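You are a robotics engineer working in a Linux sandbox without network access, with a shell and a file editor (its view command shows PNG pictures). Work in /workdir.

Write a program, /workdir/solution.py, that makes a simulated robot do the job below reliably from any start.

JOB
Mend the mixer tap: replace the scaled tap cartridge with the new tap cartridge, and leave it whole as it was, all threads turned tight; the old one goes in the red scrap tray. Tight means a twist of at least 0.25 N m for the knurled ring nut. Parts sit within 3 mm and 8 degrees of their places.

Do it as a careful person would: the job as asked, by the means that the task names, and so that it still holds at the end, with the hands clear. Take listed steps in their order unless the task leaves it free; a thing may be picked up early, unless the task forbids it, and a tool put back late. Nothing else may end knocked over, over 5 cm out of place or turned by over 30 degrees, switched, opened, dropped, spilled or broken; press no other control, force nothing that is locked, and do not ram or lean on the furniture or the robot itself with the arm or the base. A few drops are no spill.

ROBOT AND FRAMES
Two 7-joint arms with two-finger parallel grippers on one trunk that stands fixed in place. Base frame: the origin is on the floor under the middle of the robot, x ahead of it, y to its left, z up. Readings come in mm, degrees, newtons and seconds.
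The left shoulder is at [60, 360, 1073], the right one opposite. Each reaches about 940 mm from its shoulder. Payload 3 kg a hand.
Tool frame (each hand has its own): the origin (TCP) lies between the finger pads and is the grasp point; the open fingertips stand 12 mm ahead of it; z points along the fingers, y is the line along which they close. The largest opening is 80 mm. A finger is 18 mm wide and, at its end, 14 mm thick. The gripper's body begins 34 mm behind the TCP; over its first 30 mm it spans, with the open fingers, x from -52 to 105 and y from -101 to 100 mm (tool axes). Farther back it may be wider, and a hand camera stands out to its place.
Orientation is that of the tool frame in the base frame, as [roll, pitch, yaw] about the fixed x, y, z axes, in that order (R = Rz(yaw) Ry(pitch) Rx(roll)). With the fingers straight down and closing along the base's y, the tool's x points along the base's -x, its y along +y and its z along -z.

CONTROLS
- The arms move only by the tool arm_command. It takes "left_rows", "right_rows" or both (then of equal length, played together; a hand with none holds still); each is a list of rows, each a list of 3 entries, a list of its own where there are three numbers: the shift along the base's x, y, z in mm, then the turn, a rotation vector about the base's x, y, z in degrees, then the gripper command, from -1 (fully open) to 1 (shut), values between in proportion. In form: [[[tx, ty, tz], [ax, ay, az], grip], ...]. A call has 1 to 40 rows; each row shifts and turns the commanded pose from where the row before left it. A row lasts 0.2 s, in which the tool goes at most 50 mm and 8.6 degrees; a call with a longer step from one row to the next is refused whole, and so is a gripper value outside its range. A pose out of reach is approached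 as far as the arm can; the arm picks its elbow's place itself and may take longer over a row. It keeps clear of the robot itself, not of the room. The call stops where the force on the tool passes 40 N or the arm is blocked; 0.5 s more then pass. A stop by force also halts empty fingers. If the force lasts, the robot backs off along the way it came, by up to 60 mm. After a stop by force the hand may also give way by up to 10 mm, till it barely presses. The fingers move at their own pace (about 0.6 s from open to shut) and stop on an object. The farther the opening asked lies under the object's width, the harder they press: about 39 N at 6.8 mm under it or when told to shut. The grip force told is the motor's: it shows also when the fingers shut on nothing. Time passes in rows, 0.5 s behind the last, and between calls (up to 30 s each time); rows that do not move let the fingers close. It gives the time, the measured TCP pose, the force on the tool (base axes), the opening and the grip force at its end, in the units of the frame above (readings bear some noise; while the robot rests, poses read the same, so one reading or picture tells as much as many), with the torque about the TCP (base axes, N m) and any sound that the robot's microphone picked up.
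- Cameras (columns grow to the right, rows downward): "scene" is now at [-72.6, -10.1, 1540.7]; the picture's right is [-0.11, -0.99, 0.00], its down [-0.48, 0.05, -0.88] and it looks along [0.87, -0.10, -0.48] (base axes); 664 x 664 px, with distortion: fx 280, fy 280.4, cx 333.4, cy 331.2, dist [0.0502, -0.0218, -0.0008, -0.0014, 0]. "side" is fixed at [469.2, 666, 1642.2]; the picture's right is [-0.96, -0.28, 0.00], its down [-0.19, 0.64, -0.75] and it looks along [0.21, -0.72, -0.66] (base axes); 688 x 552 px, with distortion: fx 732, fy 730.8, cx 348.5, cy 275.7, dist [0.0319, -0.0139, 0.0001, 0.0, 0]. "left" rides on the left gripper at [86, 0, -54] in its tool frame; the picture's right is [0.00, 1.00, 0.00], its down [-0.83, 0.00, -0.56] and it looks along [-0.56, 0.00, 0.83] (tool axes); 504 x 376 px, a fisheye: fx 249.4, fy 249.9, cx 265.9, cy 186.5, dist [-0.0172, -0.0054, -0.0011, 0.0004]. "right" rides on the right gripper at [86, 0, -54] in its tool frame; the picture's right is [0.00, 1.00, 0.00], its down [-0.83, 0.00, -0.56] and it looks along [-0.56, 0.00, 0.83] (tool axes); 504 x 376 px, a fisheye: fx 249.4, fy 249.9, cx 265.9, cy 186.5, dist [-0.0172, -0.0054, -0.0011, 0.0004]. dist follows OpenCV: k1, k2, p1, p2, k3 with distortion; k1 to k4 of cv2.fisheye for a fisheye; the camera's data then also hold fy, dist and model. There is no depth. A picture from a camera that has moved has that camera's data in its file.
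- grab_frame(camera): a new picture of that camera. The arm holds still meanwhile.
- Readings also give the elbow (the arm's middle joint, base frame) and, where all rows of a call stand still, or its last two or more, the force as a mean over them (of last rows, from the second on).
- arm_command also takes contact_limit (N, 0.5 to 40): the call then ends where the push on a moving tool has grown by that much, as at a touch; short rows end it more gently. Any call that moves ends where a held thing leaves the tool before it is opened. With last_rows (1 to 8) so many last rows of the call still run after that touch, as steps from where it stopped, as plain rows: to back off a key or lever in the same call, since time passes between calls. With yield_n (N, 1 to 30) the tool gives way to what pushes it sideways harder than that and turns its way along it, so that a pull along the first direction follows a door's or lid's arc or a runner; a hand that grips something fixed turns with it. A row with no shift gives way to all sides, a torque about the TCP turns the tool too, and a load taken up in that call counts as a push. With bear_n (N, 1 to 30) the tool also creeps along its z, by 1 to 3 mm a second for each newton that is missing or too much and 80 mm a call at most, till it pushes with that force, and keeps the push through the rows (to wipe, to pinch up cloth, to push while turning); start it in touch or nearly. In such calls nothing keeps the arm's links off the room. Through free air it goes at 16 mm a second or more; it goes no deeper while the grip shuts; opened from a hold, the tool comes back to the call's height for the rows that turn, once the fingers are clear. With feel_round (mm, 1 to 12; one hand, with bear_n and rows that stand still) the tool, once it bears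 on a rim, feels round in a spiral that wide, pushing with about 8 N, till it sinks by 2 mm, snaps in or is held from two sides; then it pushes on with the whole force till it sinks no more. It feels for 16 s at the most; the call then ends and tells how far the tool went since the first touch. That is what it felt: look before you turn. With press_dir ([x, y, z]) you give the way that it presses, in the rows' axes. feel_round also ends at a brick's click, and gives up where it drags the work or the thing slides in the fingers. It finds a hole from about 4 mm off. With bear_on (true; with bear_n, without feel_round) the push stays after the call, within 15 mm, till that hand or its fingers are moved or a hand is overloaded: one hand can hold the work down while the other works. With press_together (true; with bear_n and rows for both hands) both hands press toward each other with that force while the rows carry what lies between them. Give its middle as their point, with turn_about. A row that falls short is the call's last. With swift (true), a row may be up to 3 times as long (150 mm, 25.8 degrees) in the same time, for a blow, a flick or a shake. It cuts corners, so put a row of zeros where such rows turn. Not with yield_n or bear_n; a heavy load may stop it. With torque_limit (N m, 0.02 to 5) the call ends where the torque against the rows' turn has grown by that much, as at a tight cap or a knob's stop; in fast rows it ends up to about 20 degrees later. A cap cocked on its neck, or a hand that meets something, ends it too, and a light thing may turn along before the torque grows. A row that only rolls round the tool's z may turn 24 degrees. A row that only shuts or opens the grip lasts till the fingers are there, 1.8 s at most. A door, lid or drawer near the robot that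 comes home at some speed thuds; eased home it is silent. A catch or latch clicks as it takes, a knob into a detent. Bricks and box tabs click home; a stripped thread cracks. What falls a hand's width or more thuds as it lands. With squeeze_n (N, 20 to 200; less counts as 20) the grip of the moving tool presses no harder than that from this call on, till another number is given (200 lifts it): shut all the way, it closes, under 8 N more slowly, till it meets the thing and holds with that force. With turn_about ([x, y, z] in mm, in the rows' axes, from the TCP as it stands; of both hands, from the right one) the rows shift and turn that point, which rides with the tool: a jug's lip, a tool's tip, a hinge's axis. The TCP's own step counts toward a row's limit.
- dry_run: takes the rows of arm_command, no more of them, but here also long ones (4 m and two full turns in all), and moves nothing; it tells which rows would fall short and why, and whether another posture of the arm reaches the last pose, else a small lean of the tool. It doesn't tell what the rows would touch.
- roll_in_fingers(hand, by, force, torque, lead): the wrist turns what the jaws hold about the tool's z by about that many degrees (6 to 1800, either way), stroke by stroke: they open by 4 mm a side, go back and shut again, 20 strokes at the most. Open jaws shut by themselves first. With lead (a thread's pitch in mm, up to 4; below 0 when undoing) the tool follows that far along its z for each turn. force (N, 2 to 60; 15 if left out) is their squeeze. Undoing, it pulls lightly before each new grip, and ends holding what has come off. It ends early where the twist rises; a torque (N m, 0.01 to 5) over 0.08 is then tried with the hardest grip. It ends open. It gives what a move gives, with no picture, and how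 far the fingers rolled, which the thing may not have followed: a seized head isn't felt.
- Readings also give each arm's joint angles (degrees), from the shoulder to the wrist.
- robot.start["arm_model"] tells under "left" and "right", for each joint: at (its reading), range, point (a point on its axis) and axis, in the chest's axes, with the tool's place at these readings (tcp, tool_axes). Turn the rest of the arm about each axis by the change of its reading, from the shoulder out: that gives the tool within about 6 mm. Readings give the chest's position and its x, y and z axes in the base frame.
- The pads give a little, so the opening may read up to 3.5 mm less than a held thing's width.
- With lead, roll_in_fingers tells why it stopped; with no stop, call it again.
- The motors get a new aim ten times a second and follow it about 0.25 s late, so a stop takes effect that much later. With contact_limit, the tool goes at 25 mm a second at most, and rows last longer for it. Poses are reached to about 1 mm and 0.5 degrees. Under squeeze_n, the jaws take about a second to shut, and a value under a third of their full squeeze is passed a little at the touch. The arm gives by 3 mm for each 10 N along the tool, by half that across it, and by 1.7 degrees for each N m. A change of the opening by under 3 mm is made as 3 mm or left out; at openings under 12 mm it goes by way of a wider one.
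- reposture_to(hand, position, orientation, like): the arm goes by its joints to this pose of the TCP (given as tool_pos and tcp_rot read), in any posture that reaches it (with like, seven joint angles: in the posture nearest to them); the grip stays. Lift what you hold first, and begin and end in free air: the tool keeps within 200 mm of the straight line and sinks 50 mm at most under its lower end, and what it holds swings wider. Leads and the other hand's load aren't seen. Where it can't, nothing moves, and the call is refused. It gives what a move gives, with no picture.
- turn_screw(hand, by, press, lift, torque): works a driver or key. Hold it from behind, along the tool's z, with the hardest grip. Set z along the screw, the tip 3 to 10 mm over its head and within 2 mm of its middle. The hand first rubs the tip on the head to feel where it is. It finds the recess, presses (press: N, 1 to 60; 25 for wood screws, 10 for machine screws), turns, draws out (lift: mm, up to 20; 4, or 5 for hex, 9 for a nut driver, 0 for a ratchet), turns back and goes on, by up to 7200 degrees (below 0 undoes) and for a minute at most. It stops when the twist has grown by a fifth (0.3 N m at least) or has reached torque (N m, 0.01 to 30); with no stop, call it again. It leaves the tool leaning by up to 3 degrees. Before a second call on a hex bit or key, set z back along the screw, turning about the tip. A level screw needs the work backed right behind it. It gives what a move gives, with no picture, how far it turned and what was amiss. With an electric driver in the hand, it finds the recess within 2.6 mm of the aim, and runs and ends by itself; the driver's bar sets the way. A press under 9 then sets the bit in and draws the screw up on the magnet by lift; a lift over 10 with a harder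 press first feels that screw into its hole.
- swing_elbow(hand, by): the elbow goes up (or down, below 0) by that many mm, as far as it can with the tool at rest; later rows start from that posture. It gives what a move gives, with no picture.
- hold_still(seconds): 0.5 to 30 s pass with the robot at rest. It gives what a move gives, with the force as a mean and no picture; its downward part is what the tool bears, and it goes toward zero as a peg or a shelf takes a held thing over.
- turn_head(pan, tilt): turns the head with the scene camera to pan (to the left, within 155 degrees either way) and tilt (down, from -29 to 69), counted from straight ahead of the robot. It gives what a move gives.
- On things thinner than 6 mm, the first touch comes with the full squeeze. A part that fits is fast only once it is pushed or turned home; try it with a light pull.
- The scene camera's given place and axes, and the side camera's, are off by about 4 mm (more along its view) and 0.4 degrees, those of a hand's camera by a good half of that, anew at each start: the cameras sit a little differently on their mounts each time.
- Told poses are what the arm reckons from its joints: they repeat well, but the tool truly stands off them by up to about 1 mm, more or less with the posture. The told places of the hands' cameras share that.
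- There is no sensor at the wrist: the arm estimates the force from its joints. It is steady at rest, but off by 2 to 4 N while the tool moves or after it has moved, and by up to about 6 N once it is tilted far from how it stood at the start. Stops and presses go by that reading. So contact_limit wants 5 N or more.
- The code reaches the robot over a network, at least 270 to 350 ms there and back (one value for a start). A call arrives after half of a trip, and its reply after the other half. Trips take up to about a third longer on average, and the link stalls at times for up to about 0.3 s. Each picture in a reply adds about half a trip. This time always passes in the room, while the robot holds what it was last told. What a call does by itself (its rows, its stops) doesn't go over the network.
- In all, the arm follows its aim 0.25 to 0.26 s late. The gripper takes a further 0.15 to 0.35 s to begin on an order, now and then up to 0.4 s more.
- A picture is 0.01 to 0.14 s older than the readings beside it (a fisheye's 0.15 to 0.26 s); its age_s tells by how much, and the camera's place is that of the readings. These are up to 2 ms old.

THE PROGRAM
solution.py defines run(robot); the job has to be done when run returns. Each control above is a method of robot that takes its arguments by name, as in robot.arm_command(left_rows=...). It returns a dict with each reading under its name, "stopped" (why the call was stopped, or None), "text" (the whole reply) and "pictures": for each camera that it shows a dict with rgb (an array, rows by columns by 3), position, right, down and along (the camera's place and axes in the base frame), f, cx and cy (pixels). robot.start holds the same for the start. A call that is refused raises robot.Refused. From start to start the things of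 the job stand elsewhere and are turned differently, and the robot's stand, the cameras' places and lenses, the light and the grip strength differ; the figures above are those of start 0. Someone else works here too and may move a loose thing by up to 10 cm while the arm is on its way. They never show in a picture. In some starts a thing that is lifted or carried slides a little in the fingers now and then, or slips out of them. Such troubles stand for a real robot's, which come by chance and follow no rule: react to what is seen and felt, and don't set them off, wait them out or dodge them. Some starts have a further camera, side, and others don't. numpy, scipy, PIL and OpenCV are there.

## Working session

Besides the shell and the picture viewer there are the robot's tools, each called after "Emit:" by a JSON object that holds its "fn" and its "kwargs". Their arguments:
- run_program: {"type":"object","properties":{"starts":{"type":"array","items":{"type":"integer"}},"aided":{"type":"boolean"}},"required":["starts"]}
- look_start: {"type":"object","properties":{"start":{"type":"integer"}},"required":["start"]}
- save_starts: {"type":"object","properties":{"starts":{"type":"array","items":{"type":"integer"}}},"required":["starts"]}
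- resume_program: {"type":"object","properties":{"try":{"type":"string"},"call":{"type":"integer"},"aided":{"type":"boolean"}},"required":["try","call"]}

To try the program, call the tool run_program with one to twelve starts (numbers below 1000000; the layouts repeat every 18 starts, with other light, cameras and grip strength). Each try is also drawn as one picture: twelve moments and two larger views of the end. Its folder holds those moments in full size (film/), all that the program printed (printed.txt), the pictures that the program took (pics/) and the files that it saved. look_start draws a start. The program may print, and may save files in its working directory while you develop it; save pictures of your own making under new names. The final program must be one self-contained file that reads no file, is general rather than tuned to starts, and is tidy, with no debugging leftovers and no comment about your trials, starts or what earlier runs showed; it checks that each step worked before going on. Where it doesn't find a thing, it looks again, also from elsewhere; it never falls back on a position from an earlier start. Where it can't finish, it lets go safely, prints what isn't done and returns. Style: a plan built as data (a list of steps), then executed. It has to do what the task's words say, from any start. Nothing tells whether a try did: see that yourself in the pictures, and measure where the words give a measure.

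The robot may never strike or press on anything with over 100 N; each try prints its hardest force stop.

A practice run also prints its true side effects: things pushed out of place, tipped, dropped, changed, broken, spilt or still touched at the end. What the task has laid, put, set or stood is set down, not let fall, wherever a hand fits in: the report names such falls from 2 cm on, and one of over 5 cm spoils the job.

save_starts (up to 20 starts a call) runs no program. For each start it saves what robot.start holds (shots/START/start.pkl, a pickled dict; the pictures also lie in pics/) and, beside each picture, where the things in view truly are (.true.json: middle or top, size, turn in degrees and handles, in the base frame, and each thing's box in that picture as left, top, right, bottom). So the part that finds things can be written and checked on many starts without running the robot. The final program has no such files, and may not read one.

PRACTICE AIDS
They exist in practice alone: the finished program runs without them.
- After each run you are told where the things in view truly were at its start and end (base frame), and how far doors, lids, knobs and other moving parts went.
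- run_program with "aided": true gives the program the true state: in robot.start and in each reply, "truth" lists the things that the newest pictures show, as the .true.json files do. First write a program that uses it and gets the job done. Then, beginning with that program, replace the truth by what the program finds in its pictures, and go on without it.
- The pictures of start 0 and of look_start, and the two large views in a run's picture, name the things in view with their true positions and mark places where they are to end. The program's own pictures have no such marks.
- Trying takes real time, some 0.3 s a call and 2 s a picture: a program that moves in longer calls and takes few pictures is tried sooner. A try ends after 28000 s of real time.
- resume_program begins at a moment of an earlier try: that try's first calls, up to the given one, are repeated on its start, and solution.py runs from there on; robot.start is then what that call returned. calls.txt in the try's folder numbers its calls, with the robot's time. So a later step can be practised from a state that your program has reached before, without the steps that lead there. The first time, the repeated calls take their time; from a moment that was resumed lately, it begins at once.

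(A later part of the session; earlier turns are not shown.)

View /workdir/m_scene0.png

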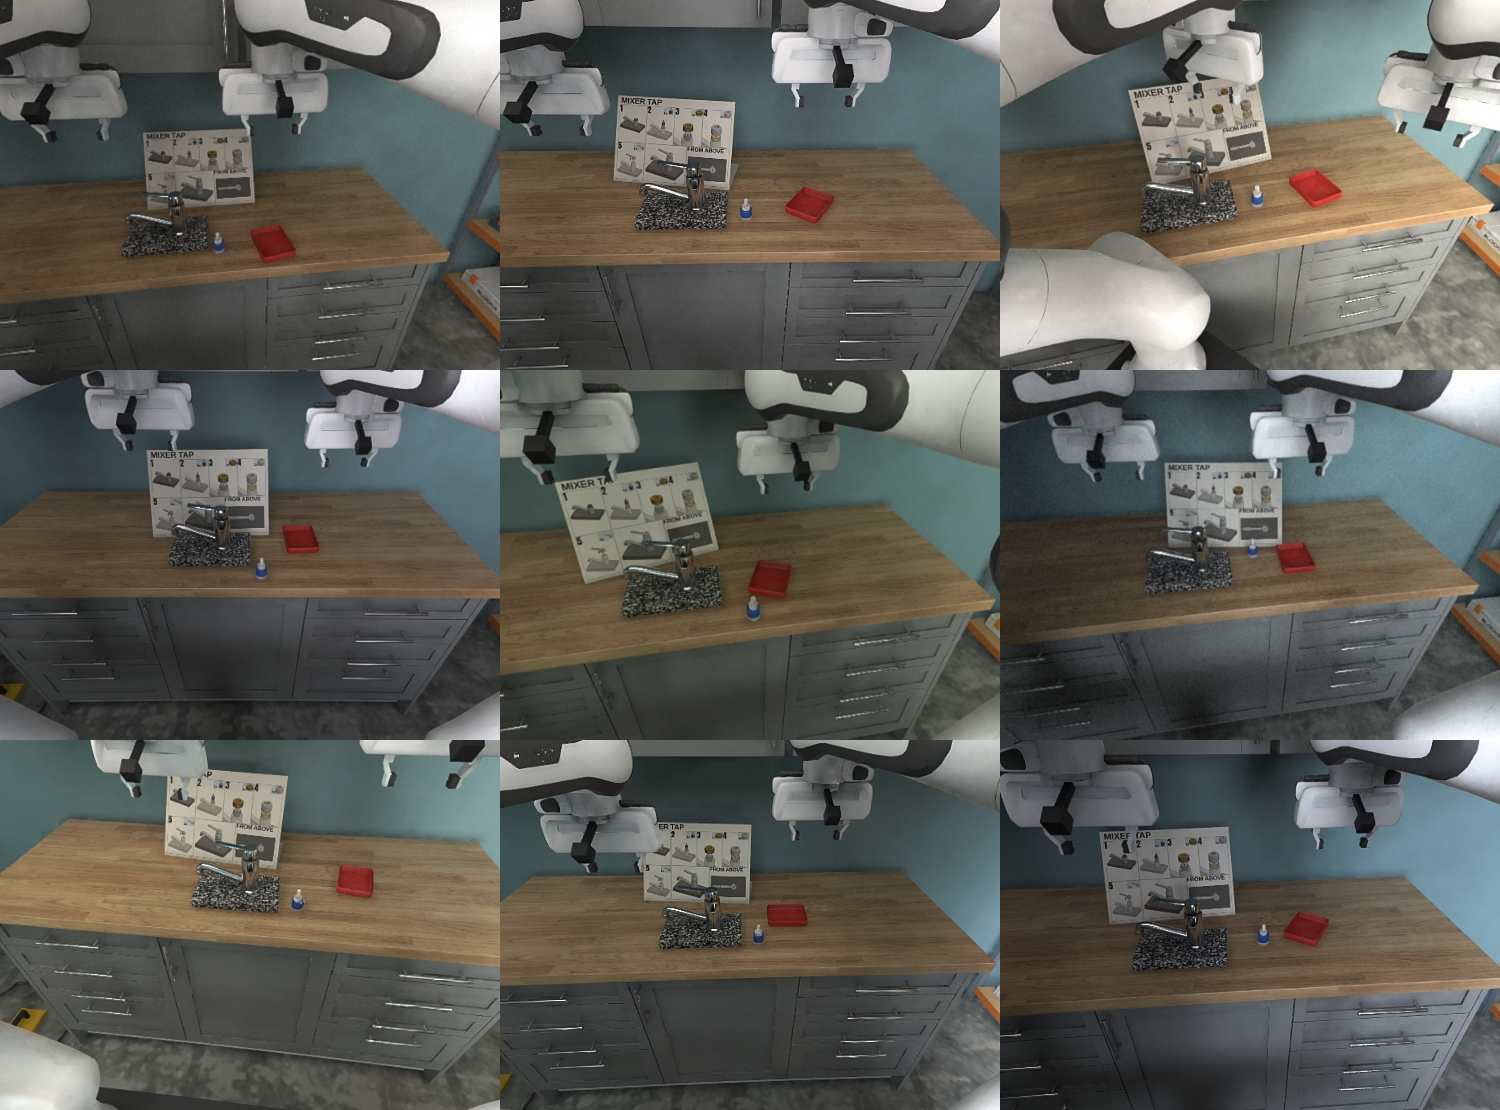

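View /workdir/m_scene1.png

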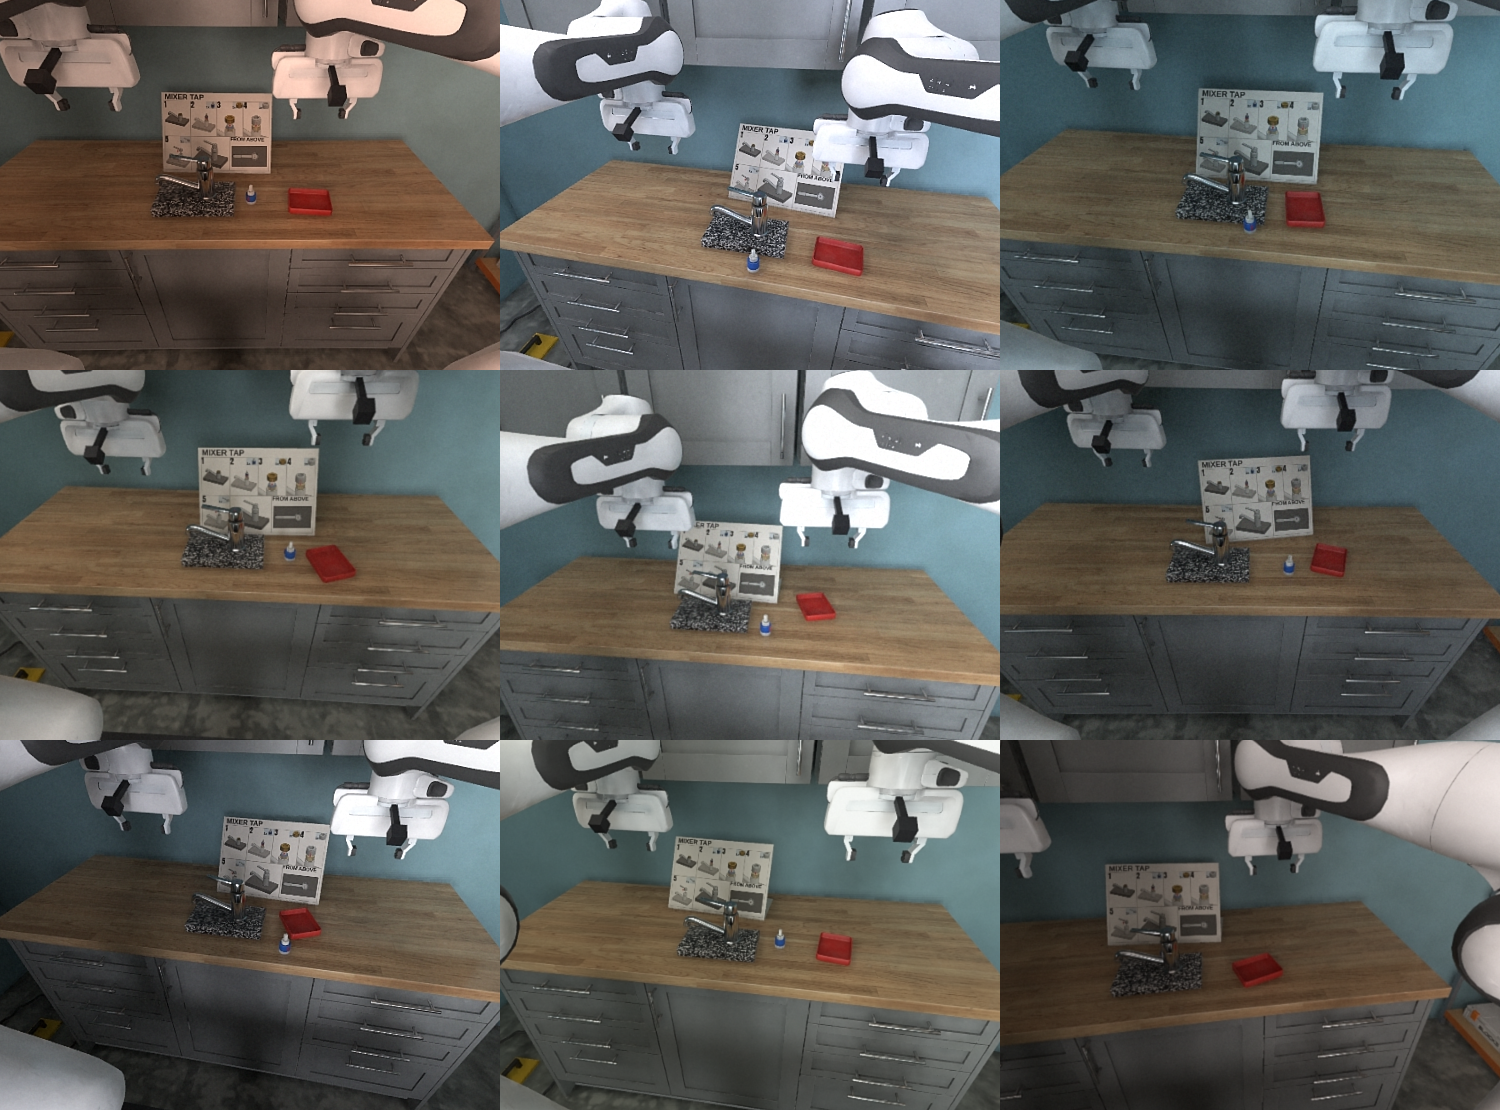

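Emit:
{"fn": "save_starts", "kwargs": {"starts": [18,19,20,21,22,23,35,38,56,100,101,1002,5003,77777,123456,654321,999998,31337,4242,808]}}

```text
shots/18: start.pkl, pics/000_scene.true.json, pics/000_right.true.json, pics/000_left.true.json, pics/000_side.true.json
shots/19: start.pkl, pics/000_scene.true.json, pics/000_right.true.json, pics/000_left.true.json, pics/000_side.true.json
shots/20: start.pkl, pics/000_scene.true.json, pics/000_right.true.json, pics/000_left.true.json, pics/000_side.true.json
shots/21: start.pkl, pics/000_scene.true.json, pics/000_right.true.json, pics/000_left.true.json, pics/000_side.true.json
shots/22: start.pkl, pics/000_scene.true.json, pics/000_right.true.json, pics/000_left.true.json, pics/000_side.true.json
shots/23: start.pkl, pics/000_scene.true.json, pics/000_right.true.json, pics/000_left.true.json, pics/000_side.true.json
shots/35: start.pkl, pics/000_scene.true.json, pics/000_right.true.json, pics/000_left.true.json, pics/000_side.true.json
shots/38: start.pkl, pics/000_scene.true.json, pics/000_right.true.json, pics/000_left.true.json, pics/000_side.true.json
shots/56: start.pkl, pics/000_scene.true.json, pics/000_right.true.json, pics/000_left.true.json, pics/000_side.true.json
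shots/100: start.pkl, pics/000_scene.true.json, pics/000_right.true.json, pics/000_left.true.json, pics/000_side.true.json
shots/101: start.pkl, pics/000_scene.true.json, pics/000_right.true.json, pics/000_left.true.json, pics/000_side.true.json
shots/1002: start.pkl, pics/000_scene.true.json, pics/000_right.true.json, pics/000_left.true.json, pics/000_side.true.json
shots/5003: start.pkl, pics/000_scene.true.json, pics/000_right.true.json, pics/000_left.true.json, pics/000_side.true.json
shots/77777: start.pkl, pics/000_scene.true.json, pics/000_right.true.json, pics/000_left.true.json, pics/000_side.true.json
shots/123456: start.pkl, pics/000_scene.true.json, pics/000_right.true.json, pics/000_left.true.json, pics/000_side.true.json
shots/654321: start.pkl, pics/000_scene.true.json, pics/000_right.true.json, pics/000_left.true.json, pics/000_side.true.json
shots/999998: start.pkl, pics/000_scene.true.json, pics/000_right.true.json, pics/000_left.true.json, pics/000_side.true.json
shots/31337: start.pkl, pics/000_scene.true.json, pics/000_right.true.json, pics/000_left.true.json, pics/000_side.true.json
shots/4242: start.pkl, pics/000_scene.true.json, pics/000_right.true.json, pics/000_left.true.json, pics/000_side.true.json
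shots/808: start.pkl, pics/000_scene.true.json, pics/000_right.true.json, pics/000_left.true.json, pics/000_side.true.json
```

```bash
cd /workdir; python3 -c "
import cv2,numpy as np
ims=[cv2.imread(f'shots/{s}/pics/000_side.png') for s in [1,2,3,9,13,17]]
ims=[cv2.resize(i,(688,552)) for i in ims]
cv2.imwrite('m_side.png',np.vstack([np.hstack(ims[i*3:i*3+3]) for i in range(2)]))
"
```

```text
(no output)
```

View /workdir/m_side.png

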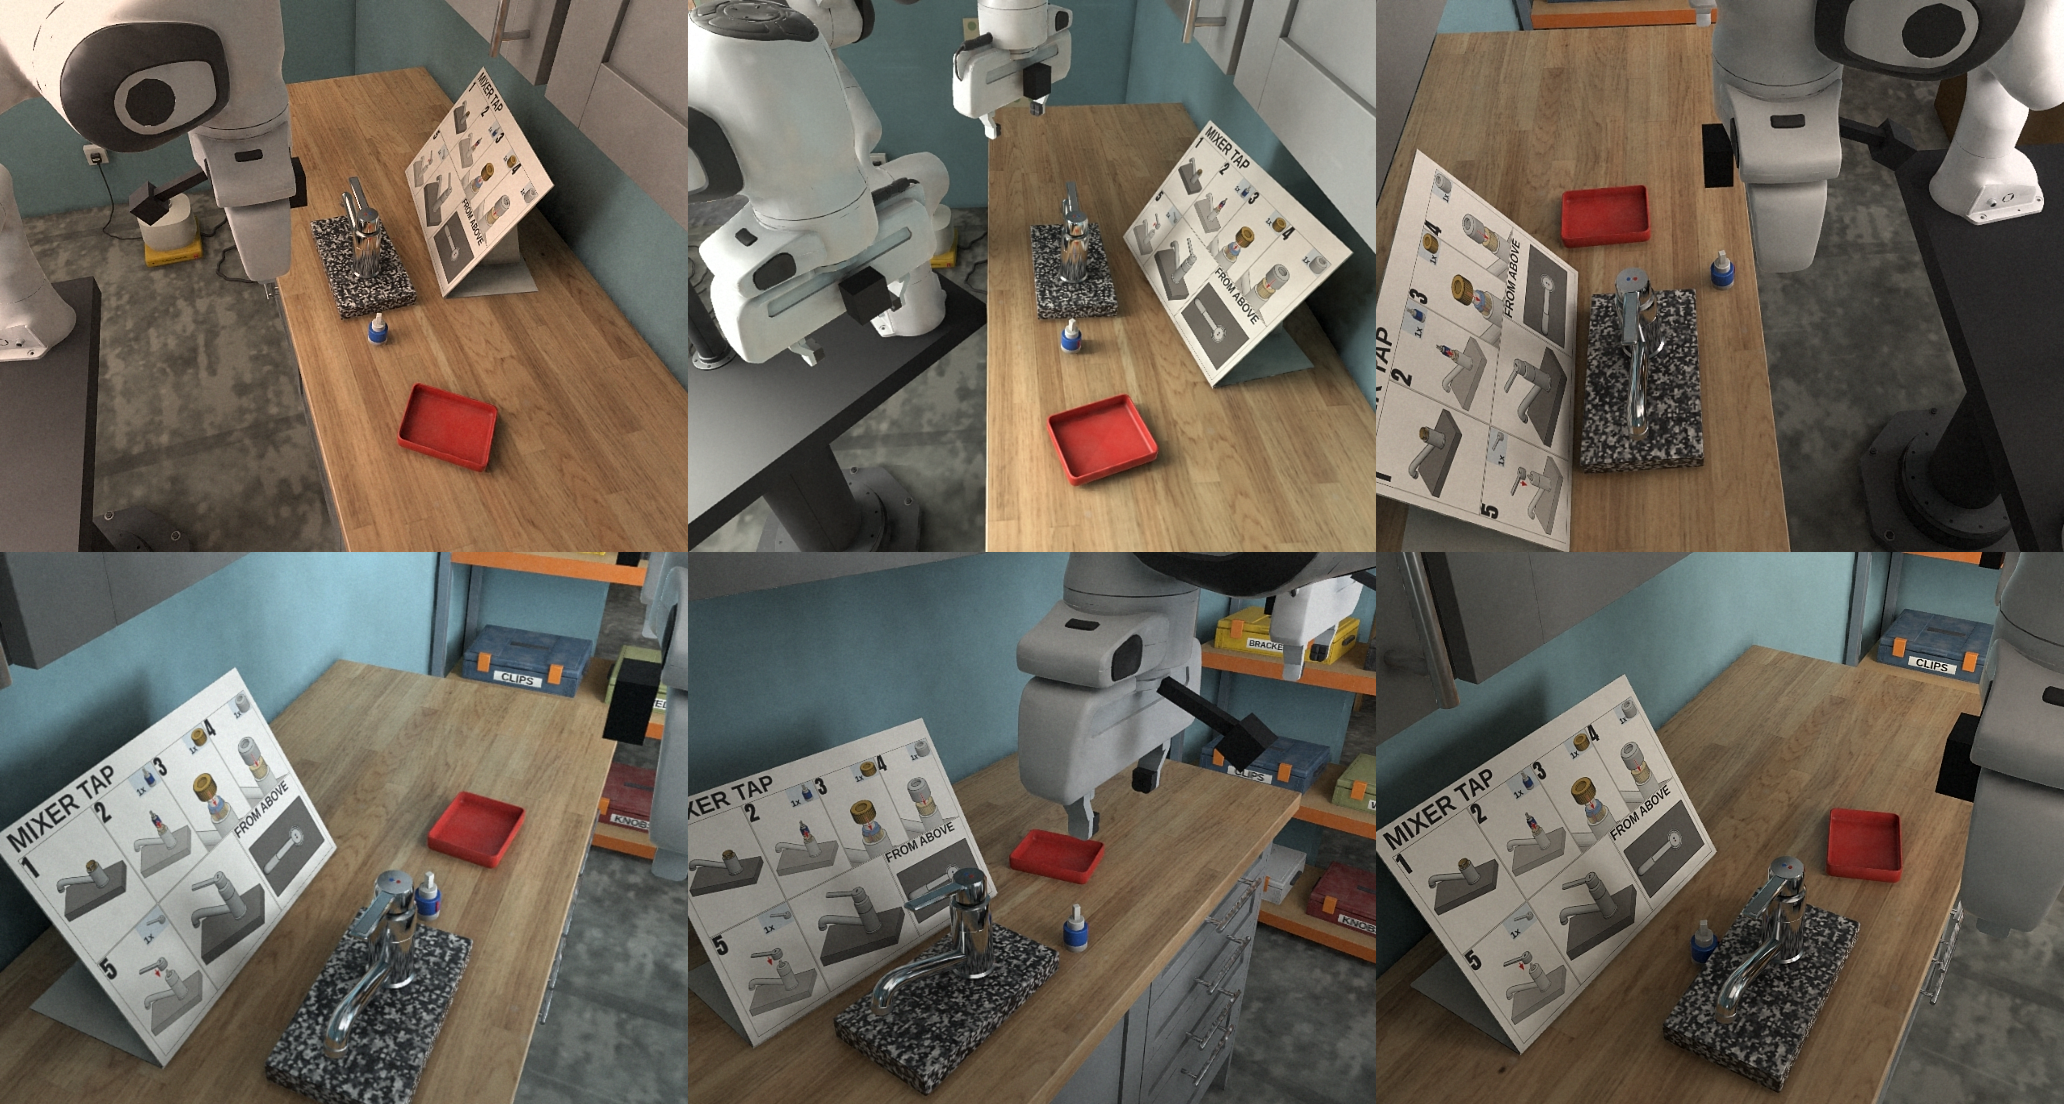

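```bash
cd /workdir; cat > t_list.py <<'E'
import json,glob,pickle,os
for s in sorted(map(int,os.listdir('shots')),key=lambda s:(s%18,s)):
    d={}
    for f in glob.glob(f'shots/{s}/pics/*.true.json'):
        for t in json.load(open(f))['things']:
            t.pop('box',None); d[t['name']]=t
    st=pickle.load(open(f'shots/{s}/start.pkl','rb'))
    p=st['pictures']
    print(s%18,s,len(p),[round(x) for x in st['left_tool_pos']],[round(x) for x in st['right_tool_pos']],d['tap dome']['centre'][:2],d['tap dome']['yaw'],d['new tap cartridge']['centre'][:2],d['new tap cartridge']['yaw'],d['tray']['top'][:2], p['right']['f'],p['right']['rgb'].shape,p['scene']['f'],p['scene']['rgb'].shape,p['right']['model'])
E
python3 t_list.py
```

```text
0 0 4 [489, 269, 1356] [472, -114, 1359] [698.0, 150.0] -90.0 [621.0, 25.0] -126.0 [622.0, -149.0] 249.4 (376, 504, 3) 280.0 (664, 664, 3) fisheye
0 18 4 [436, 280, 1267] [463, -145, 1360] [698.0, 150.0] -90.0 [621.0, 26.0] -126.0 [622.0, -149.0] 249.4 (376, 504, 3) 280.4 (664, 664, 3) fisheye
1 1 4 [539, 357, 1278] [530, -148, 1339] [748.0, 150.0] -90.0 [727.0, 3.0] 156.0 [778.0, -201.0] 249.4 (376, 504, 3) 325.3 (664, 664, 3) fisheye
1 19 4 [542, 362, 1302] [540, -126, 1314] [748.0, 150.0] -90.0 [727.0, 3.0] 156.0 [778.0, -201.0] 249.4 (376, 504, 3) 295.5 (664, 664, 3) fisheye
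2 2 4 [350, 417, 1302] [484, 40, 1262] [387.0, 529.0] -45.0 [486.0, 403.0] 83.0 [638.0, 284.0] 249.4 (376, 504, 3) 300.7 (664, 664, 3) fisheye
2 20 4 [267, 405, 1320] [484, 33, 1286] [387.0, 529.0] -45.0 [486.0, 403.0] 83.0 [638.0, 284.0] 249.4 (376, 504, 3) 282.9 (664, 664, 3) fisheye
2 38 4 [439, 529, 1277] [408, 49, 1314] [387.0, 529.0] -45.0 [486.0, 403.0] 83.0 [638.0, 284.0] 249.4 (376, 504, 3) 306.3 (664, 664, 3) fisheye
2 56 4 [374, 494, 1342] [404, 74, 1294] [387.0, 529.0] -45.0 [486.0, 403.0] 83.0 [638.0, 284.0] 249.4 (376, 504, 3) 297.8 (664, 664, 3) fisheye
3 3 4 [558, 222, 1318] [594, -218, 1268] [698.0, 100.0] -90.0 [580.0, -25.0] -76.0 [762.0, -166.0] 249.4 (376, 504, 3) 290.9 (664, 664, 3) fisheye
3 21 4 [605, 318, 1274] [468, -126, 1267] [698.0, 100.0] -90.0 [580.0, -25.0] -76.0 [762.0, -166.0] 249.4 (376, 504, 3) 338.7 (664, 664, 3) fisheye
3 654321 4 [580, 295, 1337] [449, -186, 1322] [698.0, 100.0] -90.0 [580.0, -25.0] -76.0 [762.0, -166.0] 249.4 (376, 504, 3) 296.2 (664, 664, 3) fisheye
4 4 4 [454, 172, 1349] [537, -192, 1269] [648.0, 50.0] -90.0 [522.0, -117.0] -145.0 [657.0, -194.0] 249.4 (376, 504, 3) 320.0 (664, 664, 3) fisheye
4 22 4 [584, 248, 1315] [508, -203, 1292] [648.0, 50.0] -90.0 [522.0, -117.0] -145.0 [657.0, -194.0] 249.4 (376, 504, 3) 283.4 (664, 664, 3) fisheye
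5 5 4 [598, 206, 1274] [492, -191, 1305] [648.0, 50.0] -90.0 [728.0, -122.0] -166.0 [679.0, -265.0] 249.4 (376, 504, 3) 282.1 (664, 664, 3) fisheye
5 23 4 [509, 243, 1267] [457, -162, 1349] [648.0, 50.0] -90.0 [728.0, -122.0] -166.0 [679.0, -265.0] 249.4 (376, 504, 3) 304.8 (664, 664, 3) fisheye
6 6 4 [532, 262, 1289] [446, -192, 1361] [698.0, 100.0] -90.0 [657.0, -48.0] -9.0 [808.0, -236.0] 249.4 (376, 504, 3) 311.2 (664, 664, 3) fisheye
7 7 4 [481, 258, 1267] [557, -169, 1301] [698.0, 100.0] -90.0 [650.0, -46.0] 78.0 [783.0, -155.0] 249.4 (376, 504, 3) 285.0 (664, 664, 3) fisheye
8 8 4 [444, 196, 1339] [557, -240, 1292] [698.0, 100.0] -90.0 [729.0, -101.0] 99.0 [778.0, -248.0] 249.4 (376, 504, 3) 322.4 (664, 664, 3) fisheye
8 999998 4 [488, 228, 1331] [463, -145, 1334] [698.0, 100.0] -90.0 [729.0, -100.0] 99.0 [778.0, -247.0] 249.4 (376, 504, 3) 338.1 (664, 664, 3) fisheye
9 9 4 [420, 299, 1341] [465, -140, 1307] [648.0, 150.0] -90.0 [650.0, 6.0] -117.0 [637.0, -190.0] 249.4 (376, 504, 3) 279.4 (664, 664, 3) fisheye
10 10 4 [489, 371, 1282] [477, -87, 1260] [648.0, 150.0] -90.0 [522.0, 143.0] 116.0 [614.0, -97.0] 249.4 (376, 504, 3) 286.4 (664, 664, 3) fisheye
10 100 4 [528, 299, 1266] [462, -146, 1350] [648.0, 150.0] -90.0 [522.0, 143.0] 116.0 [614.0, -97.0] 249.4 (376, 504, 3) 290.2 (664, 664, 3) fisheye
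11 11 4 [544, 386, 1320] [469, -125, 1348] [648.0, 150.0] -90.0 [554.0, 99.0] -66.0 [651.0, -52.0] 249.4 (376, 504, 3) 311.9 (664, 664, 3) fisheye
11 101 4 [526, 338, 1356] [478, -81, 1296] [648.0, 150.0] -90.0 [554.0, 99.0] -66.0 [651.0, -52.0] 249.4 (376, 504, 3) 280.0 (664, 664, 3) fisheye
12 12 4 [530, 333, 1255] [468, -130, 1353] [648.0, 100.0] -90.0 [636.0, -75.0] 163.0 [606.0, -201.0] 249.4 (376, 504, 3) 279.8 (664, 664, 3) fisheye
12 1002 4 [501, 234, 1263] [521, -129, 1275] [648.0, 100.0] -90.0 [636.0, -75.0] 163.0 [606.0, -201.0] 249.4 (376, 504, 3) 324.0 (664, 664, 3) fisheye
12 4242 4 [520, 230, 1317] [591, -270, 1326] [648.0, 100.0] -90.0 [636.0, -75.0] 163.0 [606.0, -201.0] 249.4 (376, 504, 3) 293.4 (664, 664, 3) fisheye
12 123456 4 [557, 216, 1319] [481, -206, 1358] [648.0, 100.0] -90.0 [636.0, -75.0] 163.0 [606.0, -201.0] 249.4 (376, 504, 3) 314.4 (664, 664, 3) fisheye
13 13 4 [499, 298, 1303] [477, -88, 1329] [748.0, 200.0] -90.0 [685.0, 50.0] -33.0 [836.0, -123.0] 249.4 (376, 504, 3) 288.7 (664, 664, 3) fisheye
14 14 4 [607, 308, 1285] [527, -155, 1353] [648.0, 100.0] -90.0 [630.0, -121.0] 48.0 [684.0, -265.0] 249.4 (376, 504, 3) 280.4 (664, 664, 3) fisheye
15 15 4 [510, 362, 1310] [514, -139, 1289] [698.0, 200.0] -90.0 [587.0, 27.0] -55.0 [729.0, -13.0] 249.4 (376, 504, 3) 279.5 (664, 664, 3) fisheye
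16 16 4 [557, 381, 1325] [465, -138, 1361] [748.0, 200.0] -90.0 [782.0, 35.0] 82.0 [780.0, -152.0] 249.4 (376, 504, 3) 296.6 (664, 664, 3) fisheye
16 808 4 [517, 309, 1361] [538, -102, 1324] [748.0, 200.0] -90.0 [782.0, 35.0] 82.0 [780.0, -152.0] 249.4 (376, 504, 3) 311.3 (664, 664, 3) fisheye
17 17 4 [470, 368, 1359] [548, -137, 1315] [698.0, 150.0] -90.0 [790.0, 185.0] -56.0 [679.0, -119.0] 249.4 (376, 504, 3) 291.6 (664, 664, 3) fisheye
17 35 4 [493, 329, 1269] [477, -89, 1273] [698.0, 150.0] -90.0 [790.0, 185.0] -56.0 [679.0, -119.0] 249.4 (376, 504, 3) 290.3 (664, 664, 3) fisheye
17 5003 4 [413, 313, 1290] [479, -80, 1263] [698.0, 150.0] -90.0 [790.0, 185.0] -56.0 [679.0, -119.0] 249.4 (376, 504, 3) 285.6 (664, 664, 3) fisheye
17 31337 4 [554, 315, 1262] [466, -137, 1286] [698.0, 150.0] -90.0 [790.0, 185.0] -56.0 [679.0, -119.0] 249.4 (376, 504, 3) 280.7 (664, 664, 3) fisheye
17 77777 4 [502, 370, 1332] [531, -169, 1340] [698.0, 150.0] -90.0 [790.0, 185.0] -56.0 [679.0, -119.0] 249.4 (376, 504, 3) 339.2 (664, 664, 3) fisheye
```

```bash
mkdir -p /workdir/dev; cd /workdir; cat > dev/cam.py <<'E'
import numpy as np, cv2, json, pickle
def load(path):
    d=json.load(open(path[:-4]+'.json')); d['rgb']=cv2.imread(path)[...,::-1].copy(); return d
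def axes(p): return np.array([p['right'],p['down'],p['along']],float)
def K(p): return np.array([[p['f'],0,p['cx']],[0,p.get('fy',p['f']),p['cy']],[0,0,1]],float)
def project(p,X):
    X=np.asarray(X,float); c=(X-np.asarray(p['position']))@axes(p).T
    x,y,z=c[...,0],c[...,1],c[...,2]; k=list(p['dist'])
    if p['model']=='fisheye':
        r=np.hypot(x,y)+1e-12; t=np.arctan2(r,z); t2=t*t
        s=t*(1+t2*(k[0]+t2*(k[1]+t2*(k[2]+t2*k[3]))))/r; u,v=x*s,y*s
    else:
        x,y=x/z,y/z; r2=x*x+y*y; s=1+r2*(k[0]+r2*(k[1]+r2*k[4]))
        u=x*s+2*k[2]*x*y+k[3]*(r2+2*x*x); v=y*s+k[2]*(r2+2*y*y)+2*k[3]*x*y
    return np.stack([p['f']*u+p['cx'],p['fy']*v+p['cy']],-1)
def ray(p,uv):
    uv=np.asarray(uv,float).reshape(-1,1,2)
    if p['model']=='fisheye': n=cv2.fisheye.undistortPoints(uv,K(p),np.array(p['dist'],float))
    else: n=cv2.undistortPoints(uv,K(p),np.array(p['dist'],float))
    d=np.c_[n[:,0],np.ones(len(n))]@axes(p); return d/np.linalg.norm(d,axis=1,keepdims=True)
def onplane(p,uv,z):
    d=ray(p,uv); o=np.asarray(p['position'],float); return o+d*((z-o[2])/d[:,2:3])
def tri(obs):
    A=np.zeros((3,3));b=np.zeros(3)
    for p,uv in obs:
        d=ray(p,uv)[0];M=np.eye(3)-np.outer(d,d);A+=M;b+=M@np.asarray(p['position'])
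    return np.linalg.solve(A,b)
def ortho(p,c,half,z,mm=1.0):
    n=int(2*half/mm); g=(np.arange(n)-n/2+.5)*mm
    X=np.stack([c[0]-g[:,None]+0*g[None],c[1]-g[None]+0*g[:,None],np.full((n,n),z)],-1)
    uv=project(p,X).astype(np.float32)
    return cv2.remap(p['rgb'],uv[...,0],uv[...,1],cv2.INTER_CUBIC)
E
cd dev; python3 -c "
from cam import *
p=load('../shots/0/pics/000_scene.png')
print(onplane(p,[[0,456],[528,405],[443,318],[30,337],[300,433]],910))
for uv in [[200,222],[300,221],[304,140],[304,212]]:
    d=ray(p,uv)[0];o=np.array(p['position']);print([ (o+d*(x-o[0])/d[0]).round() for x in (750,800,850)])
s=load('../shots/0/pics/000_side.png')
print(tri([(p,[329,279]),(s,[114,85])]), onplane(s,[[237,253],[94,480]],910))
for n in (1,2,17):
  im=cv2.imread(f'../shots/{n}/pics/000_scene.png'); cv2.imwrite(f'../v{n}.png',np.hstack([im,cv2.copyMakeBorder(cv2.imread(f'../shots/{n}/pics/000_side.png'),0,112,0,0,0)]))
"
```

```text
[[ 503.82069446  775.07117671  910.        ]
 [ 522.13928867 -686.8079056   910.        ]
 [1136.86490233 -702.62069978  910.        ]
 [1153.56831572 1179.14706732  910.        ]
 [ 487.13489408   21.47612687  910.        ]]
[array([ 750.,  248., 1430.]), array([ 800.,  264., 1423.]), array([ 850.,  280., 1416.])]
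[array([ 750.,  -10., 1431.]), array([ 800.,  -10., 1424.]), array([ 850.,  -11., 1418.])]
[array([ 750.,  -31., 1610.]), array([ 800.,  -33., 1614.]), array([ 850.,  -34., 1618.])]
[array([ 750.,  -23., 1453.]), array([ 800.,  -23., 1448.]), array([ 850.,  -24., 1443.])]
[1025.52245468 -115.3595237  1176.56669781] [[ 883.3839033  -127.96749462  910.        ]
 [ 881.02518848  293.55782328  910.        ]]
```

View /workdir/v1.png

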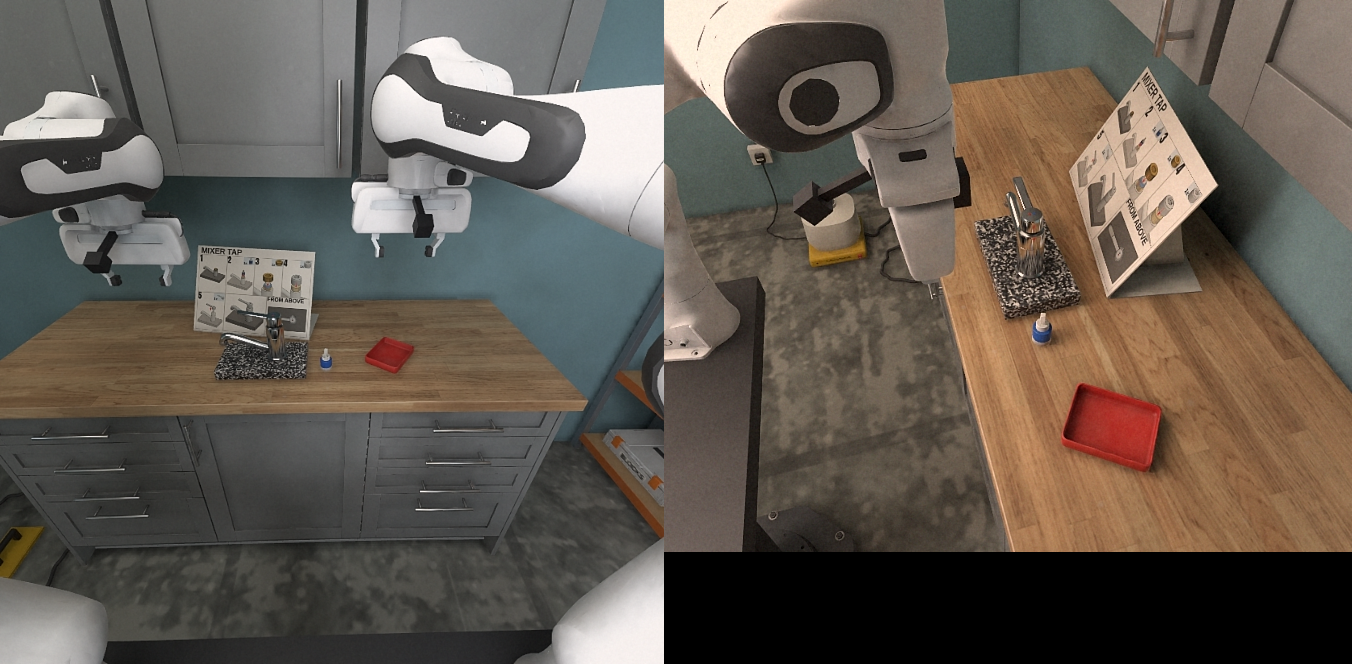

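```bash
cd /workdir; cat > dev/lib.py <<'E'
import numpy as np, cv2, json, pickle
from scipy.spatial.transform import Rotation as Rot
def R_of(rpy): return Rot.from_euler('xyz',rpy,degrees=True).as_matrix()
def Rz(a): return Rot.from_euler('z',a,degrees=True).as_matrix()
DOWN=np.diag([-1.,1,-1])
def down(yaw=0,pitch=0): return Rz(yaw)@Rot.from_euler('y',-pitch,degrees=True).as_matrix()@DOWN
def g_of(w): return float(np.clip(1-w/40,-1,1))
class Arm:
    def __init__(s,robot,hand,state):
        s.r=robot;s.h=hand;s.st=state;s.grip=g_of(s.get('opening'))
        if abs(s.get('finger_force'))>5: s.grip=1.0
    def get(s,k): return s.st['last'][f'{s.h}_{k}']
    @property
    def p(s): return np.array(s.get('tool_pos'),float)
    @property
    def R(s): return R_of(s.get('tcp_rot'))
    def note(s,o,tag=''):
        if f'{s.h}_tool_pos' in o: s.st['last']=o
        print(tag,'t',o.get('t'),s.h,s.get('tool_pos'),s.get('tcp_rot'),'F',s.get('force'),'T',s.get('ft_torque'),'open',s.get('opening'),s.get('finger_force'),'q',s.get('joint angles'),'STOP' if o.get('stopped') else '',o.get('stopped') or '')
        ex=[l for l in o['text'].split('\n') if not l.startswith(('left_','right_','t:','chest','head'))]
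        if ex: print('     ',ex)
        return o
    def rows(s,rows,tag='',**k):
        return s.note(s.r.arm_command(**{s.h+'_rows':rows},**k),tag)
    def go(s,p=None,R=None,grip=None,step=40,turn=8,tag='go',hold=0,**k):
        if grip is not None: s.grip=grip
        d=(np.array(p,float)-s.p) if p is not None else np.zeros(3)
        w=Rot.from_matrix(R@s.R.T).as_rotvec(degrees=True) if R is not None else np.zeros(3)
        n=max(1,int(np.ceil(max(np.linalg.norm(d)/step,np.linalg.norm(w)/turn))))
        rows=[[(d/n).tolist(),(w/n).tolist(),s.grip]]*n+[[[0,0,0],[0,0,0],s.grip]]*hold
        while rows:
            o=s.rows(rows[:40],tag,**k);rows=rows[40:]
            if o['stopped']:break
        return o
    def by(s,d,**k): return s.go(s.p+np.array(d,float),**k)
    def jaws(s,w,**k):
        s.grip=g_of(w); return s.rows([[[0,0,0],[0,0,0],s.grip]],'jaws',**k)
    def pic(s,cam=None):
        return s.r.grab_frame(camera=cam or s.h)['pictures'][cam or s.h]
def setup(robot):
    st={'last':robot.start}
    return Arm(robot,'left',st),Arm(robot,'right',st)
def truth(o,name):
    for t in o.get('truth',[]):
        if t['name']==name: return t
E
cat > dev/e1.py <<'E'
def run(robot):
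    L,R=setup(robot)
    print(robot.start.get('truth'))
    o=L.go([400,450,1300]); print(o.keys(), list(o['pictures']))
    print(o['text'])
    R.go([600,0,1250],down(0,0))
    R.go([780,60,1200],down(0,25)); R.pic()
    o=R.go([830,-20,1120],down(0,25)); R.pic()
    R.go([830,80,1150],down(0,25)); R.pic()
    R.go([830,190,1150],down(0,25)); R.pic()
    R.go([698,150,1200],down(0,0)); R.pic()
    R.go([698,150,1140],down(0,0)); R.pic()
    R.go([660,150,1120],down(0,30)); R.pic()
    R.go([640,150,1070],down(0,45)); R.pic()
    R.go([600,25,1100],down(0,0));R.pic()
    R.go([621,25,1020],down(0,0));R.pic()
    R.go([621,25,1000],down(45,0));R.pic()
    R.go([621,25,1000],down(-45,0));R.pic()
    o=robot.grab_frame(camera='side');print(o.keys(),o['text'])
E
cat dev/lib.py dev/e1.py > solution.py
```

```text
(no output)
```

Emit:
{"fn": "run_program", "kwargs": {"starts": [0], "aided": true}}

```text
start 0: the program ran to its end; ended at 30 s after 27 calls; force stops 0; side effects: none; picture: runs/003_start0/film.png
truly, at the start (base frame, mm): new tap cartridge middle [621.0, 25.0, 945.0], turned -126.0 degrees; tap dome middle [698.0, 150.0, 1036.0], turned -90.0 degrees; tap lever middle [698.0, 189.0, 1077.0], turned -90.0 degrees; tray top [622.0, -149.0, 914.0], turned -79.0 degrees
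truly, at the end (base frame, mm): new tap cartridge middle [621.0, 25.0, 945.0], turned -126.0 degrees; tap dome middle [698.0, 150.0, 1036.0], turned -90.0 degrees; tap lever middle [698.0, 189.0, 1077.0], turned -90.0 degrees; tray top [622.0, -149.0, 914.0], turned -79.0 degrees; red scrap tray middle [622.0, -149.0, 922.0], turned -79.0 degrees; tap leaflet middle [975.0, 88.0, 1043.0], turned -90.0 degrees
0.04] open 80.1 0.1 q [28.8, 59.6, -4.5, 25.0, -7.6, 73.1, 28.3]  
      ['right hand out of reach, approached as far as the arm can: row 1 (row 1: the arm is stretched; short by 37.0 mm and 0.0 degrees)', "right joints allow a turn about the tool's z of: [90.0, -240.0]"]
go t 13.0 right [818.9, 9.6, 1128.6] [179.7, 23.9, -179.8] F [-0.2, 0.3, 2.0] T [0.15, 0.06, 0.09] open 80.1 0.0 q [30.5, 57.0, -7.3, 29.1, -4.6, 72.7, 27.9]  
      ['right hand out of reach, approached as far as the arm can: row 1 (row 1: the arm is stretched; short by 23.0 mm and 3.0 degrees)', "right joints allow a turn about the tool's z of: [90.0, -240.0]"]
go t 14.4 right [815.1, 12.3, 1129.1] [179.8, 23.3, -179.8] F [0.1, 0.0, 1.8] T [-0.01, 0.08, 0.0] open 80.1 0.0 q [31.0, 57.4, -8.2, 28.0, -3.6, 73.9, 27.9]  
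      ['right hand out of reach, approached as far as the arm can: row 1 (row 1: the arm is stretched; short by 32.0 mm and 4.0 degrees)', "right joints allow a turn about the tool's z of: [90.0, -240.0]"]
go t 17.1 right [659.7, 149.5, 1120.8] [-179.9, 30.1, 179.7] F [0.2, -1.0, 0.2] T [0.15, 0.05, -0.12] open 80.1 0.0 q [55.8, 32.8, -16.4, 73.9, -14.7, 53.1, 50.6]  
      ["right joints allow a turn about the tool's z of: [90.0, -270.0]"]
go t 18.7 right [639.8, 150.0, 1070.2] [179.5, 45.0, 179.6] F [0.5, 0.3, 0.9] T [-0.05, 0.22, -0.04] open 80.1 0.2 q [66.8, 30.0, -27.0, 92.1, -34.8, 32.5, 72.1]  
      ["right joints allow a turn about the tool's z of: [90.0, -290.0]"]
go t 21.3 right [599.8, 25.1, 1099.4] [-180.0, 0.1, -179.8] F [-0.8, 1.1, 0.6] T [-0.13, -0.08, -0.08] open 80.1 0.1 q [45.6, 20.0, -12.0, 87.8, 4.2, 72.6, 32.8]  
      ["right joints allow a turn about the tool's z of: [90.0, -250.0]"]
go t 23.2 right [621.4, 25.2, 1020.7] [-180.0, 0.1, -179.8] F [-0.9, 0.5, 0.8] T [-0.05, -0.09, -0.12] open 80.1 0.0 q [43.9, 26.1, -11.3, 90.3, 5.4, 64.1, 31.1]  
      ["right joints allow a turn about the tool's z of: [110.0, -250.0]"]
go t 25.6 right [620.7, 25.6, 998.5] [-180.0, -0.5, -135.0] F [-1.6, -0.5, 0.8] T [0.11, -0.24, -0.21] open 80.1 0.1 q [39.9, 27.3, -6.4, 91.3, 3.2, 62.1, -12.3]  
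      ["right joints allow a turn about the tool's z of: [140.0, -210.0]"]
go t 29.3 right [620.8, 24.2, 1000.2] [180.0, 0.1, 135.0] F [-1.5, 0.1, 0.4] T [-0.02, 0.23, -0.16] open 80.1 0.1 q [49.7, 27.8, -18.4, 91.8, 9.5, 61.9, 73.8]  
      ["right joints allow a turn about the tool's z of: [50.0, -300.0]"]
dict_keys(['stopped', 'text', 'taken', 'truth', 'pictures']) taken
```

```bash
cd /workdir; ls runs/003_start0 runs/003_start0/pics; head -c 5000 runs/003_start0/printed.txt; cat runs/003_start0/calls.txt | cut -c1-200 | head -8
cat > dev/mont.py <<'E'
import sys,cv2,numpy as np,glob,os
def mont(files,out,cols=3,scale=1.0,crop=None):
    ims=[]
    for f in files:
        i=cv2.imread(f)
        if crop: i=i[crop[1]:crop[3],crop[0]:crop[2]]
        i=cv2.resize(i,None,fx=scale,fy=scale,interpolation=cv2.INTER_CUBIC if scale>1 else cv2.INTER_AREA)
        cv2.putText(i,f.split('/')[-3][:14]+' '+os.path.basename(f)[:-4],(4,14),0,0.45,(0,255,255),1); ims.append(i)
    tile(ims,out,cols)
def tile(ims,out,cols):
    h=max(i.shape[0] for i in ims);w=max(i.shape[1] for i in ims)
    ims=[cv2.copyMakeBorder(i if i.ndim==3 else cv2.cvtColor(i,cv2.COLOR_GRAY2BGR),0,h-i.shape[0],0,w-i.shape[1],0) for i in ims]
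    while len(ims)%cols: ims.append(np.zeros_like(ims[0]))
    cv2.imwrite(out,np.vstack([np.hstack(ims[i:i+cols]) for i in range(0,len(ims),cols)]))
if __name__=='__main__':
    import argparse
    a=argparse.ArgumentParser();a.add_argument('files',nargs='+');a.add_argument('-c',type=int,default=3);a.add_argument('-s',type=float,default=1);a.add_argument('-r',type=int,nargs=4);a.add_argument('-o',default='/workdir/m.png')
    a=a.parse_args();mont(a.files,a.o,a.c,a.s,a.r)
E
```

```text
runs/003_start0:
calls.txt
film
film.png
pics
printed.txt
solution.py

runs/003_start0/pics:
000_left.json
000_left.png
000_right.json
000_right.png
000_scene.json
000_scene.png
000_side.json
000_side.png
005_right.json
005_right.png
007_right.json
007_right.png
009_right.json
009_right.png
012_right.json
012_right.png
014_right.json
014_right.png
016_right.json
016_right.png
019_right.json
019_right.png
021_right.json
021_right.png
023_right.json
023_right.png
026_right.json
026_right.png
028_right.json
028_right.png
031_right.json
031_right.png
032_side.json
032_side.png
[{'name': 'new tap cartridge', 'centre': [621.0, 25.0, 945.0], 'size': [35.0, 37.0, 70.0], 'yaw': -126.0, 'tilt': 0, 'foot_top_z': [910.0, 980.0]}, {'name': 'tap dome', 'centre': [698.0, 150.0, 1036.0], 'size': [52.0, 52.0, 34.0], 'yaw': -90.0, 'tilt': 0, 'foot_top_z': [1019.0, 1053.0]}, {'name': 'tap lever', 'centre': [698.0, 189.0, 1077.0], 'size': [122.0, 43.0, 40.0], 'yaw': -90.0, 'tilt': 0, 'foot_top_z': [1057.0, 1098.0]}, {'name': 'tray', 'top': [622.0, -149.0, 914.0], 'size': [104.0, 134.0], 'yaw': -79.0}]
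go t 1.9 left [399.1, 450.3, 1300.0] [-179.9, 0.1, 179.9] F [2.3, -0.8, 1.2] T [0.26, 0.39, 0.02] open 80.1 0.0 q [-0.4, -34.9, -9.5, 117.5, -5.3, 96.9, -8.9]  
      ["left joints allow a turn about the tool's z of: [310.0, -220.0]"]
dict_keys(['stopped', 'text', 't', 'left_tool_pos', 'left_tcp_rot', 'left_force', 'left_ft_torque', 'left_opening', 'left_finger_force', 'left_joint angles', 'left_elbow', 'right_tool_pos', 'right_tcp_rot', 'right_force', 'right_ft_torque', 'right_opening', 'right_finger_force', 'right_joint angles', 'right_elbow', "left joints allow a turn about the tool's z of", 'chest position', 'chest axes', 'head pan, tilt', 'truth', 'pictures']) []
t: 1.9
left_tool_pos: [399.1, 450.3, 1300.0]
left_tcp_rot: [-179.9, 0.1, 179.9]
left_force: [2.3, -0.8, 1.2]
left_ft_torque: [0.26, 0.39, 0.02]
left_opening: 80.1
left_finger_force: 0.0
left_joint angles: [-0.4, -34.9, -9.5, 117.5, -5.3, 96.9, -8.9]
left_elbow: [-54.0, 373.0, 1379.1]
right_tool_pos: [471.9, -114.0, 1358.5]
right_tcp_rot: [-180.0, 0.0, 179.9]
right_force: [-0.8, -0.5, 1.4]
right_ft_torque: [0.08, -0.07, -0.03]
right_opening: 80.1
right_finger_force: 0.0
right_joint angles: [24.0, -8.2, 6.0, 84.9, 0.9, 103.3, 30.2]
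right_elbow: [90.1, -337.0, 1397.0]
left joints allow a turn about the tool's z of: [310.0, -220.0]
chest position: [0.1, -0.1, 1072.9]
chest axes: [[1.0, 0.0001, -0.0001], [-0.0001, 1.0, 0.0001], [0.0001, -0.0001, 1.0]]
head pan, tilt: [-6.3, 28.9]
go t 3.9 right [599.8, 0.3, 1251.2] [-180.0, 0.0, 179.9] F [-1.6, -1.4, 1.5] T [0.28, -0.14, -0.14] open 80.1 0.0 q [27.4, 20.4, 8.7, 64.6, -3.1, 95.3, 35.4]  
      ["right joints allow a turn about the tool's z of: [80.0, -250.0]"]
go t 6.1 right [744.0, 47.6, 1208.2] [180.0, 20.1, -179.9] F [-1.5, 0.2, 1.9] T [-0.09, -0.05, 0.0] open 80.1 0.3 q [33.0, 50.5, 1.9, 26.6, -12.5, 86.1, 32.8]  
      ['right hand out of reach, approached as far as the arm can: row 5 (row 5: the arm is stretched; short by 39.0 mm and 5.0 degrees)', "right joints allow a turn about the tool's z of: [90.0, -240.0]"]
go t 8.3 right [830.3, -19.9, 1119.7] [-179.7, 24.8, -179.7] F [-0.6, 1.5, 1.1] T [-0.13, -0.03, -0.17] open 80.1 0.1 q [27.4, 49.4, -3.2, 44.1, -9.1, 64.4, 27.9]  
      ["right joints allow a turn about the tool's z of: [100.0, -240.0]"]
go t 10.1 right [828.0, 1.5, 1125.6] [179.8, 24.9, 179.8] F [-1.0, -0.1, 0.9] T [0.06, -0.17, -0.04] open 80.1 0.0 q [28.7, 59.2, -4.3, 25.8, -7.7, 72.8, 28.3]  
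      ['right hand out of reach, approached as far as the arm can: row 1 (row 1: the arm is stretched; short by 13.0 mm and 0.0 degrees)', "right joints allow a turn about the tool's z of: [90.0, -240.0]"]
go t 11.5 right [827.6, 2.6, 1125.6] [179.8, 25.0, 179.8] F [-0.7, -0.6, 0.8] T [0.17, -0.14, -0.04] open 80.1 0.1 q [28.8, 59.6, -4.5, 25.0, -7.6, 73.1, 28.3]  
      ['right hand out of reach, approached as far as the arm can: row 1 (row 1: the arm is stretched; short by 37.0 mm and 0.0 degrees)', "right joints allow a turn about the tool's z of: [90.0, -240.0]"]
go t 13.0 right [818.9, 9.6, 1128.6] [179.7, 23.9, -179.8] F [-0.2, 0.3, 2.0] T [0.15, 0.06, 0.09] open 80.1 0.0 q [30.5, 57.0, -7.3, 29.1, -4.6, 72.7, 27.9]  
      ['right hand out of reach, approached as far as the arm can: row 1 (row 1: the arm is stretched; short by 23.0 mm and 3.0 degrees)', "right joints allow a turn about the tool's z of: [90.0, -240.0]"]
go t 14.4 right [815.1, 12.3, 1129.1] [179.8, 23.3, -179.8] F [0.1, 0.0, 1.8] T [-0.01, 0.08, 0.0] open 80.1 0.0 q [31.0, 57.4, -8.2, 28.0, -3.6, 73.9, 27.9]  
      ['right hand out of reach, approached as far as the arm can: row 1 (row 1: the arm is stretched; short by 32.0 mm and 4.0 degrees)', "right joints allow a turn about the tool's z of: [90.0, -240.0]"]
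go t 17.1 right [659.7, 149.5, 1120.8] [-179.9, 30.1, 179.7] F [0.2, -1.0, 0.2] T [0.15, 0.05, -0.12] open 80.1 0.0 q [55.8, 32.8, -16.4, 73.9, -14.7, 53.1, 50.6]  
      ["right joints allow a turn about the tool's z of: [90.0, -270.0]"]
go t 18.7 right [639.8, 150.0, 1070.2] [179.5, 45.0, 179.6] F [0.5, 0.3, 0.9] T [-0.05, 0.22, -0.04] open 80.1 0.2 q [66.8, 30.0, -27.0, 92.1, -34.8, 32.5, 72.1]  
      ["right joints allow a turn about the tool's z of: [90.0, -290.0]"]
go t 21.3 right [599.8, 25.1, 1099.4] [-180.0, 0.1, -179.8] F [-0.8, 1.1, 0.6] T [-0.13, -0.08, -0.08] open 80.1 0.1 q [45.6, 20.0, -12.0, 87.8, 4.2, 72.6, 32.8]  
      ["right joints allow a turn about the tool's z of: [90.0, -2501 1.9 s arm_command
2 3.9 s arm_command
3 6.1 s arm_command
4 6.4 s grab_frame
5 8.3 s arm_command
6 8.6 s grab_frame
7 10.1 s arm_command
8 10.4 s grab_frame
```

```bash
cd /workdir; P=runs/003_start0/pics; python3 dev/mont.py $P/007_right.png $P/014_right.png $P/016_right.png $P/019_right.png -c 2 -s 2 -o m1.png;  python3 dev/mont.py $P/021_right.png $P/026_right.png $P/028_right.png $P/031_right.png -c 2 -s 2 -o m2.png
```

```text
(no output)
```

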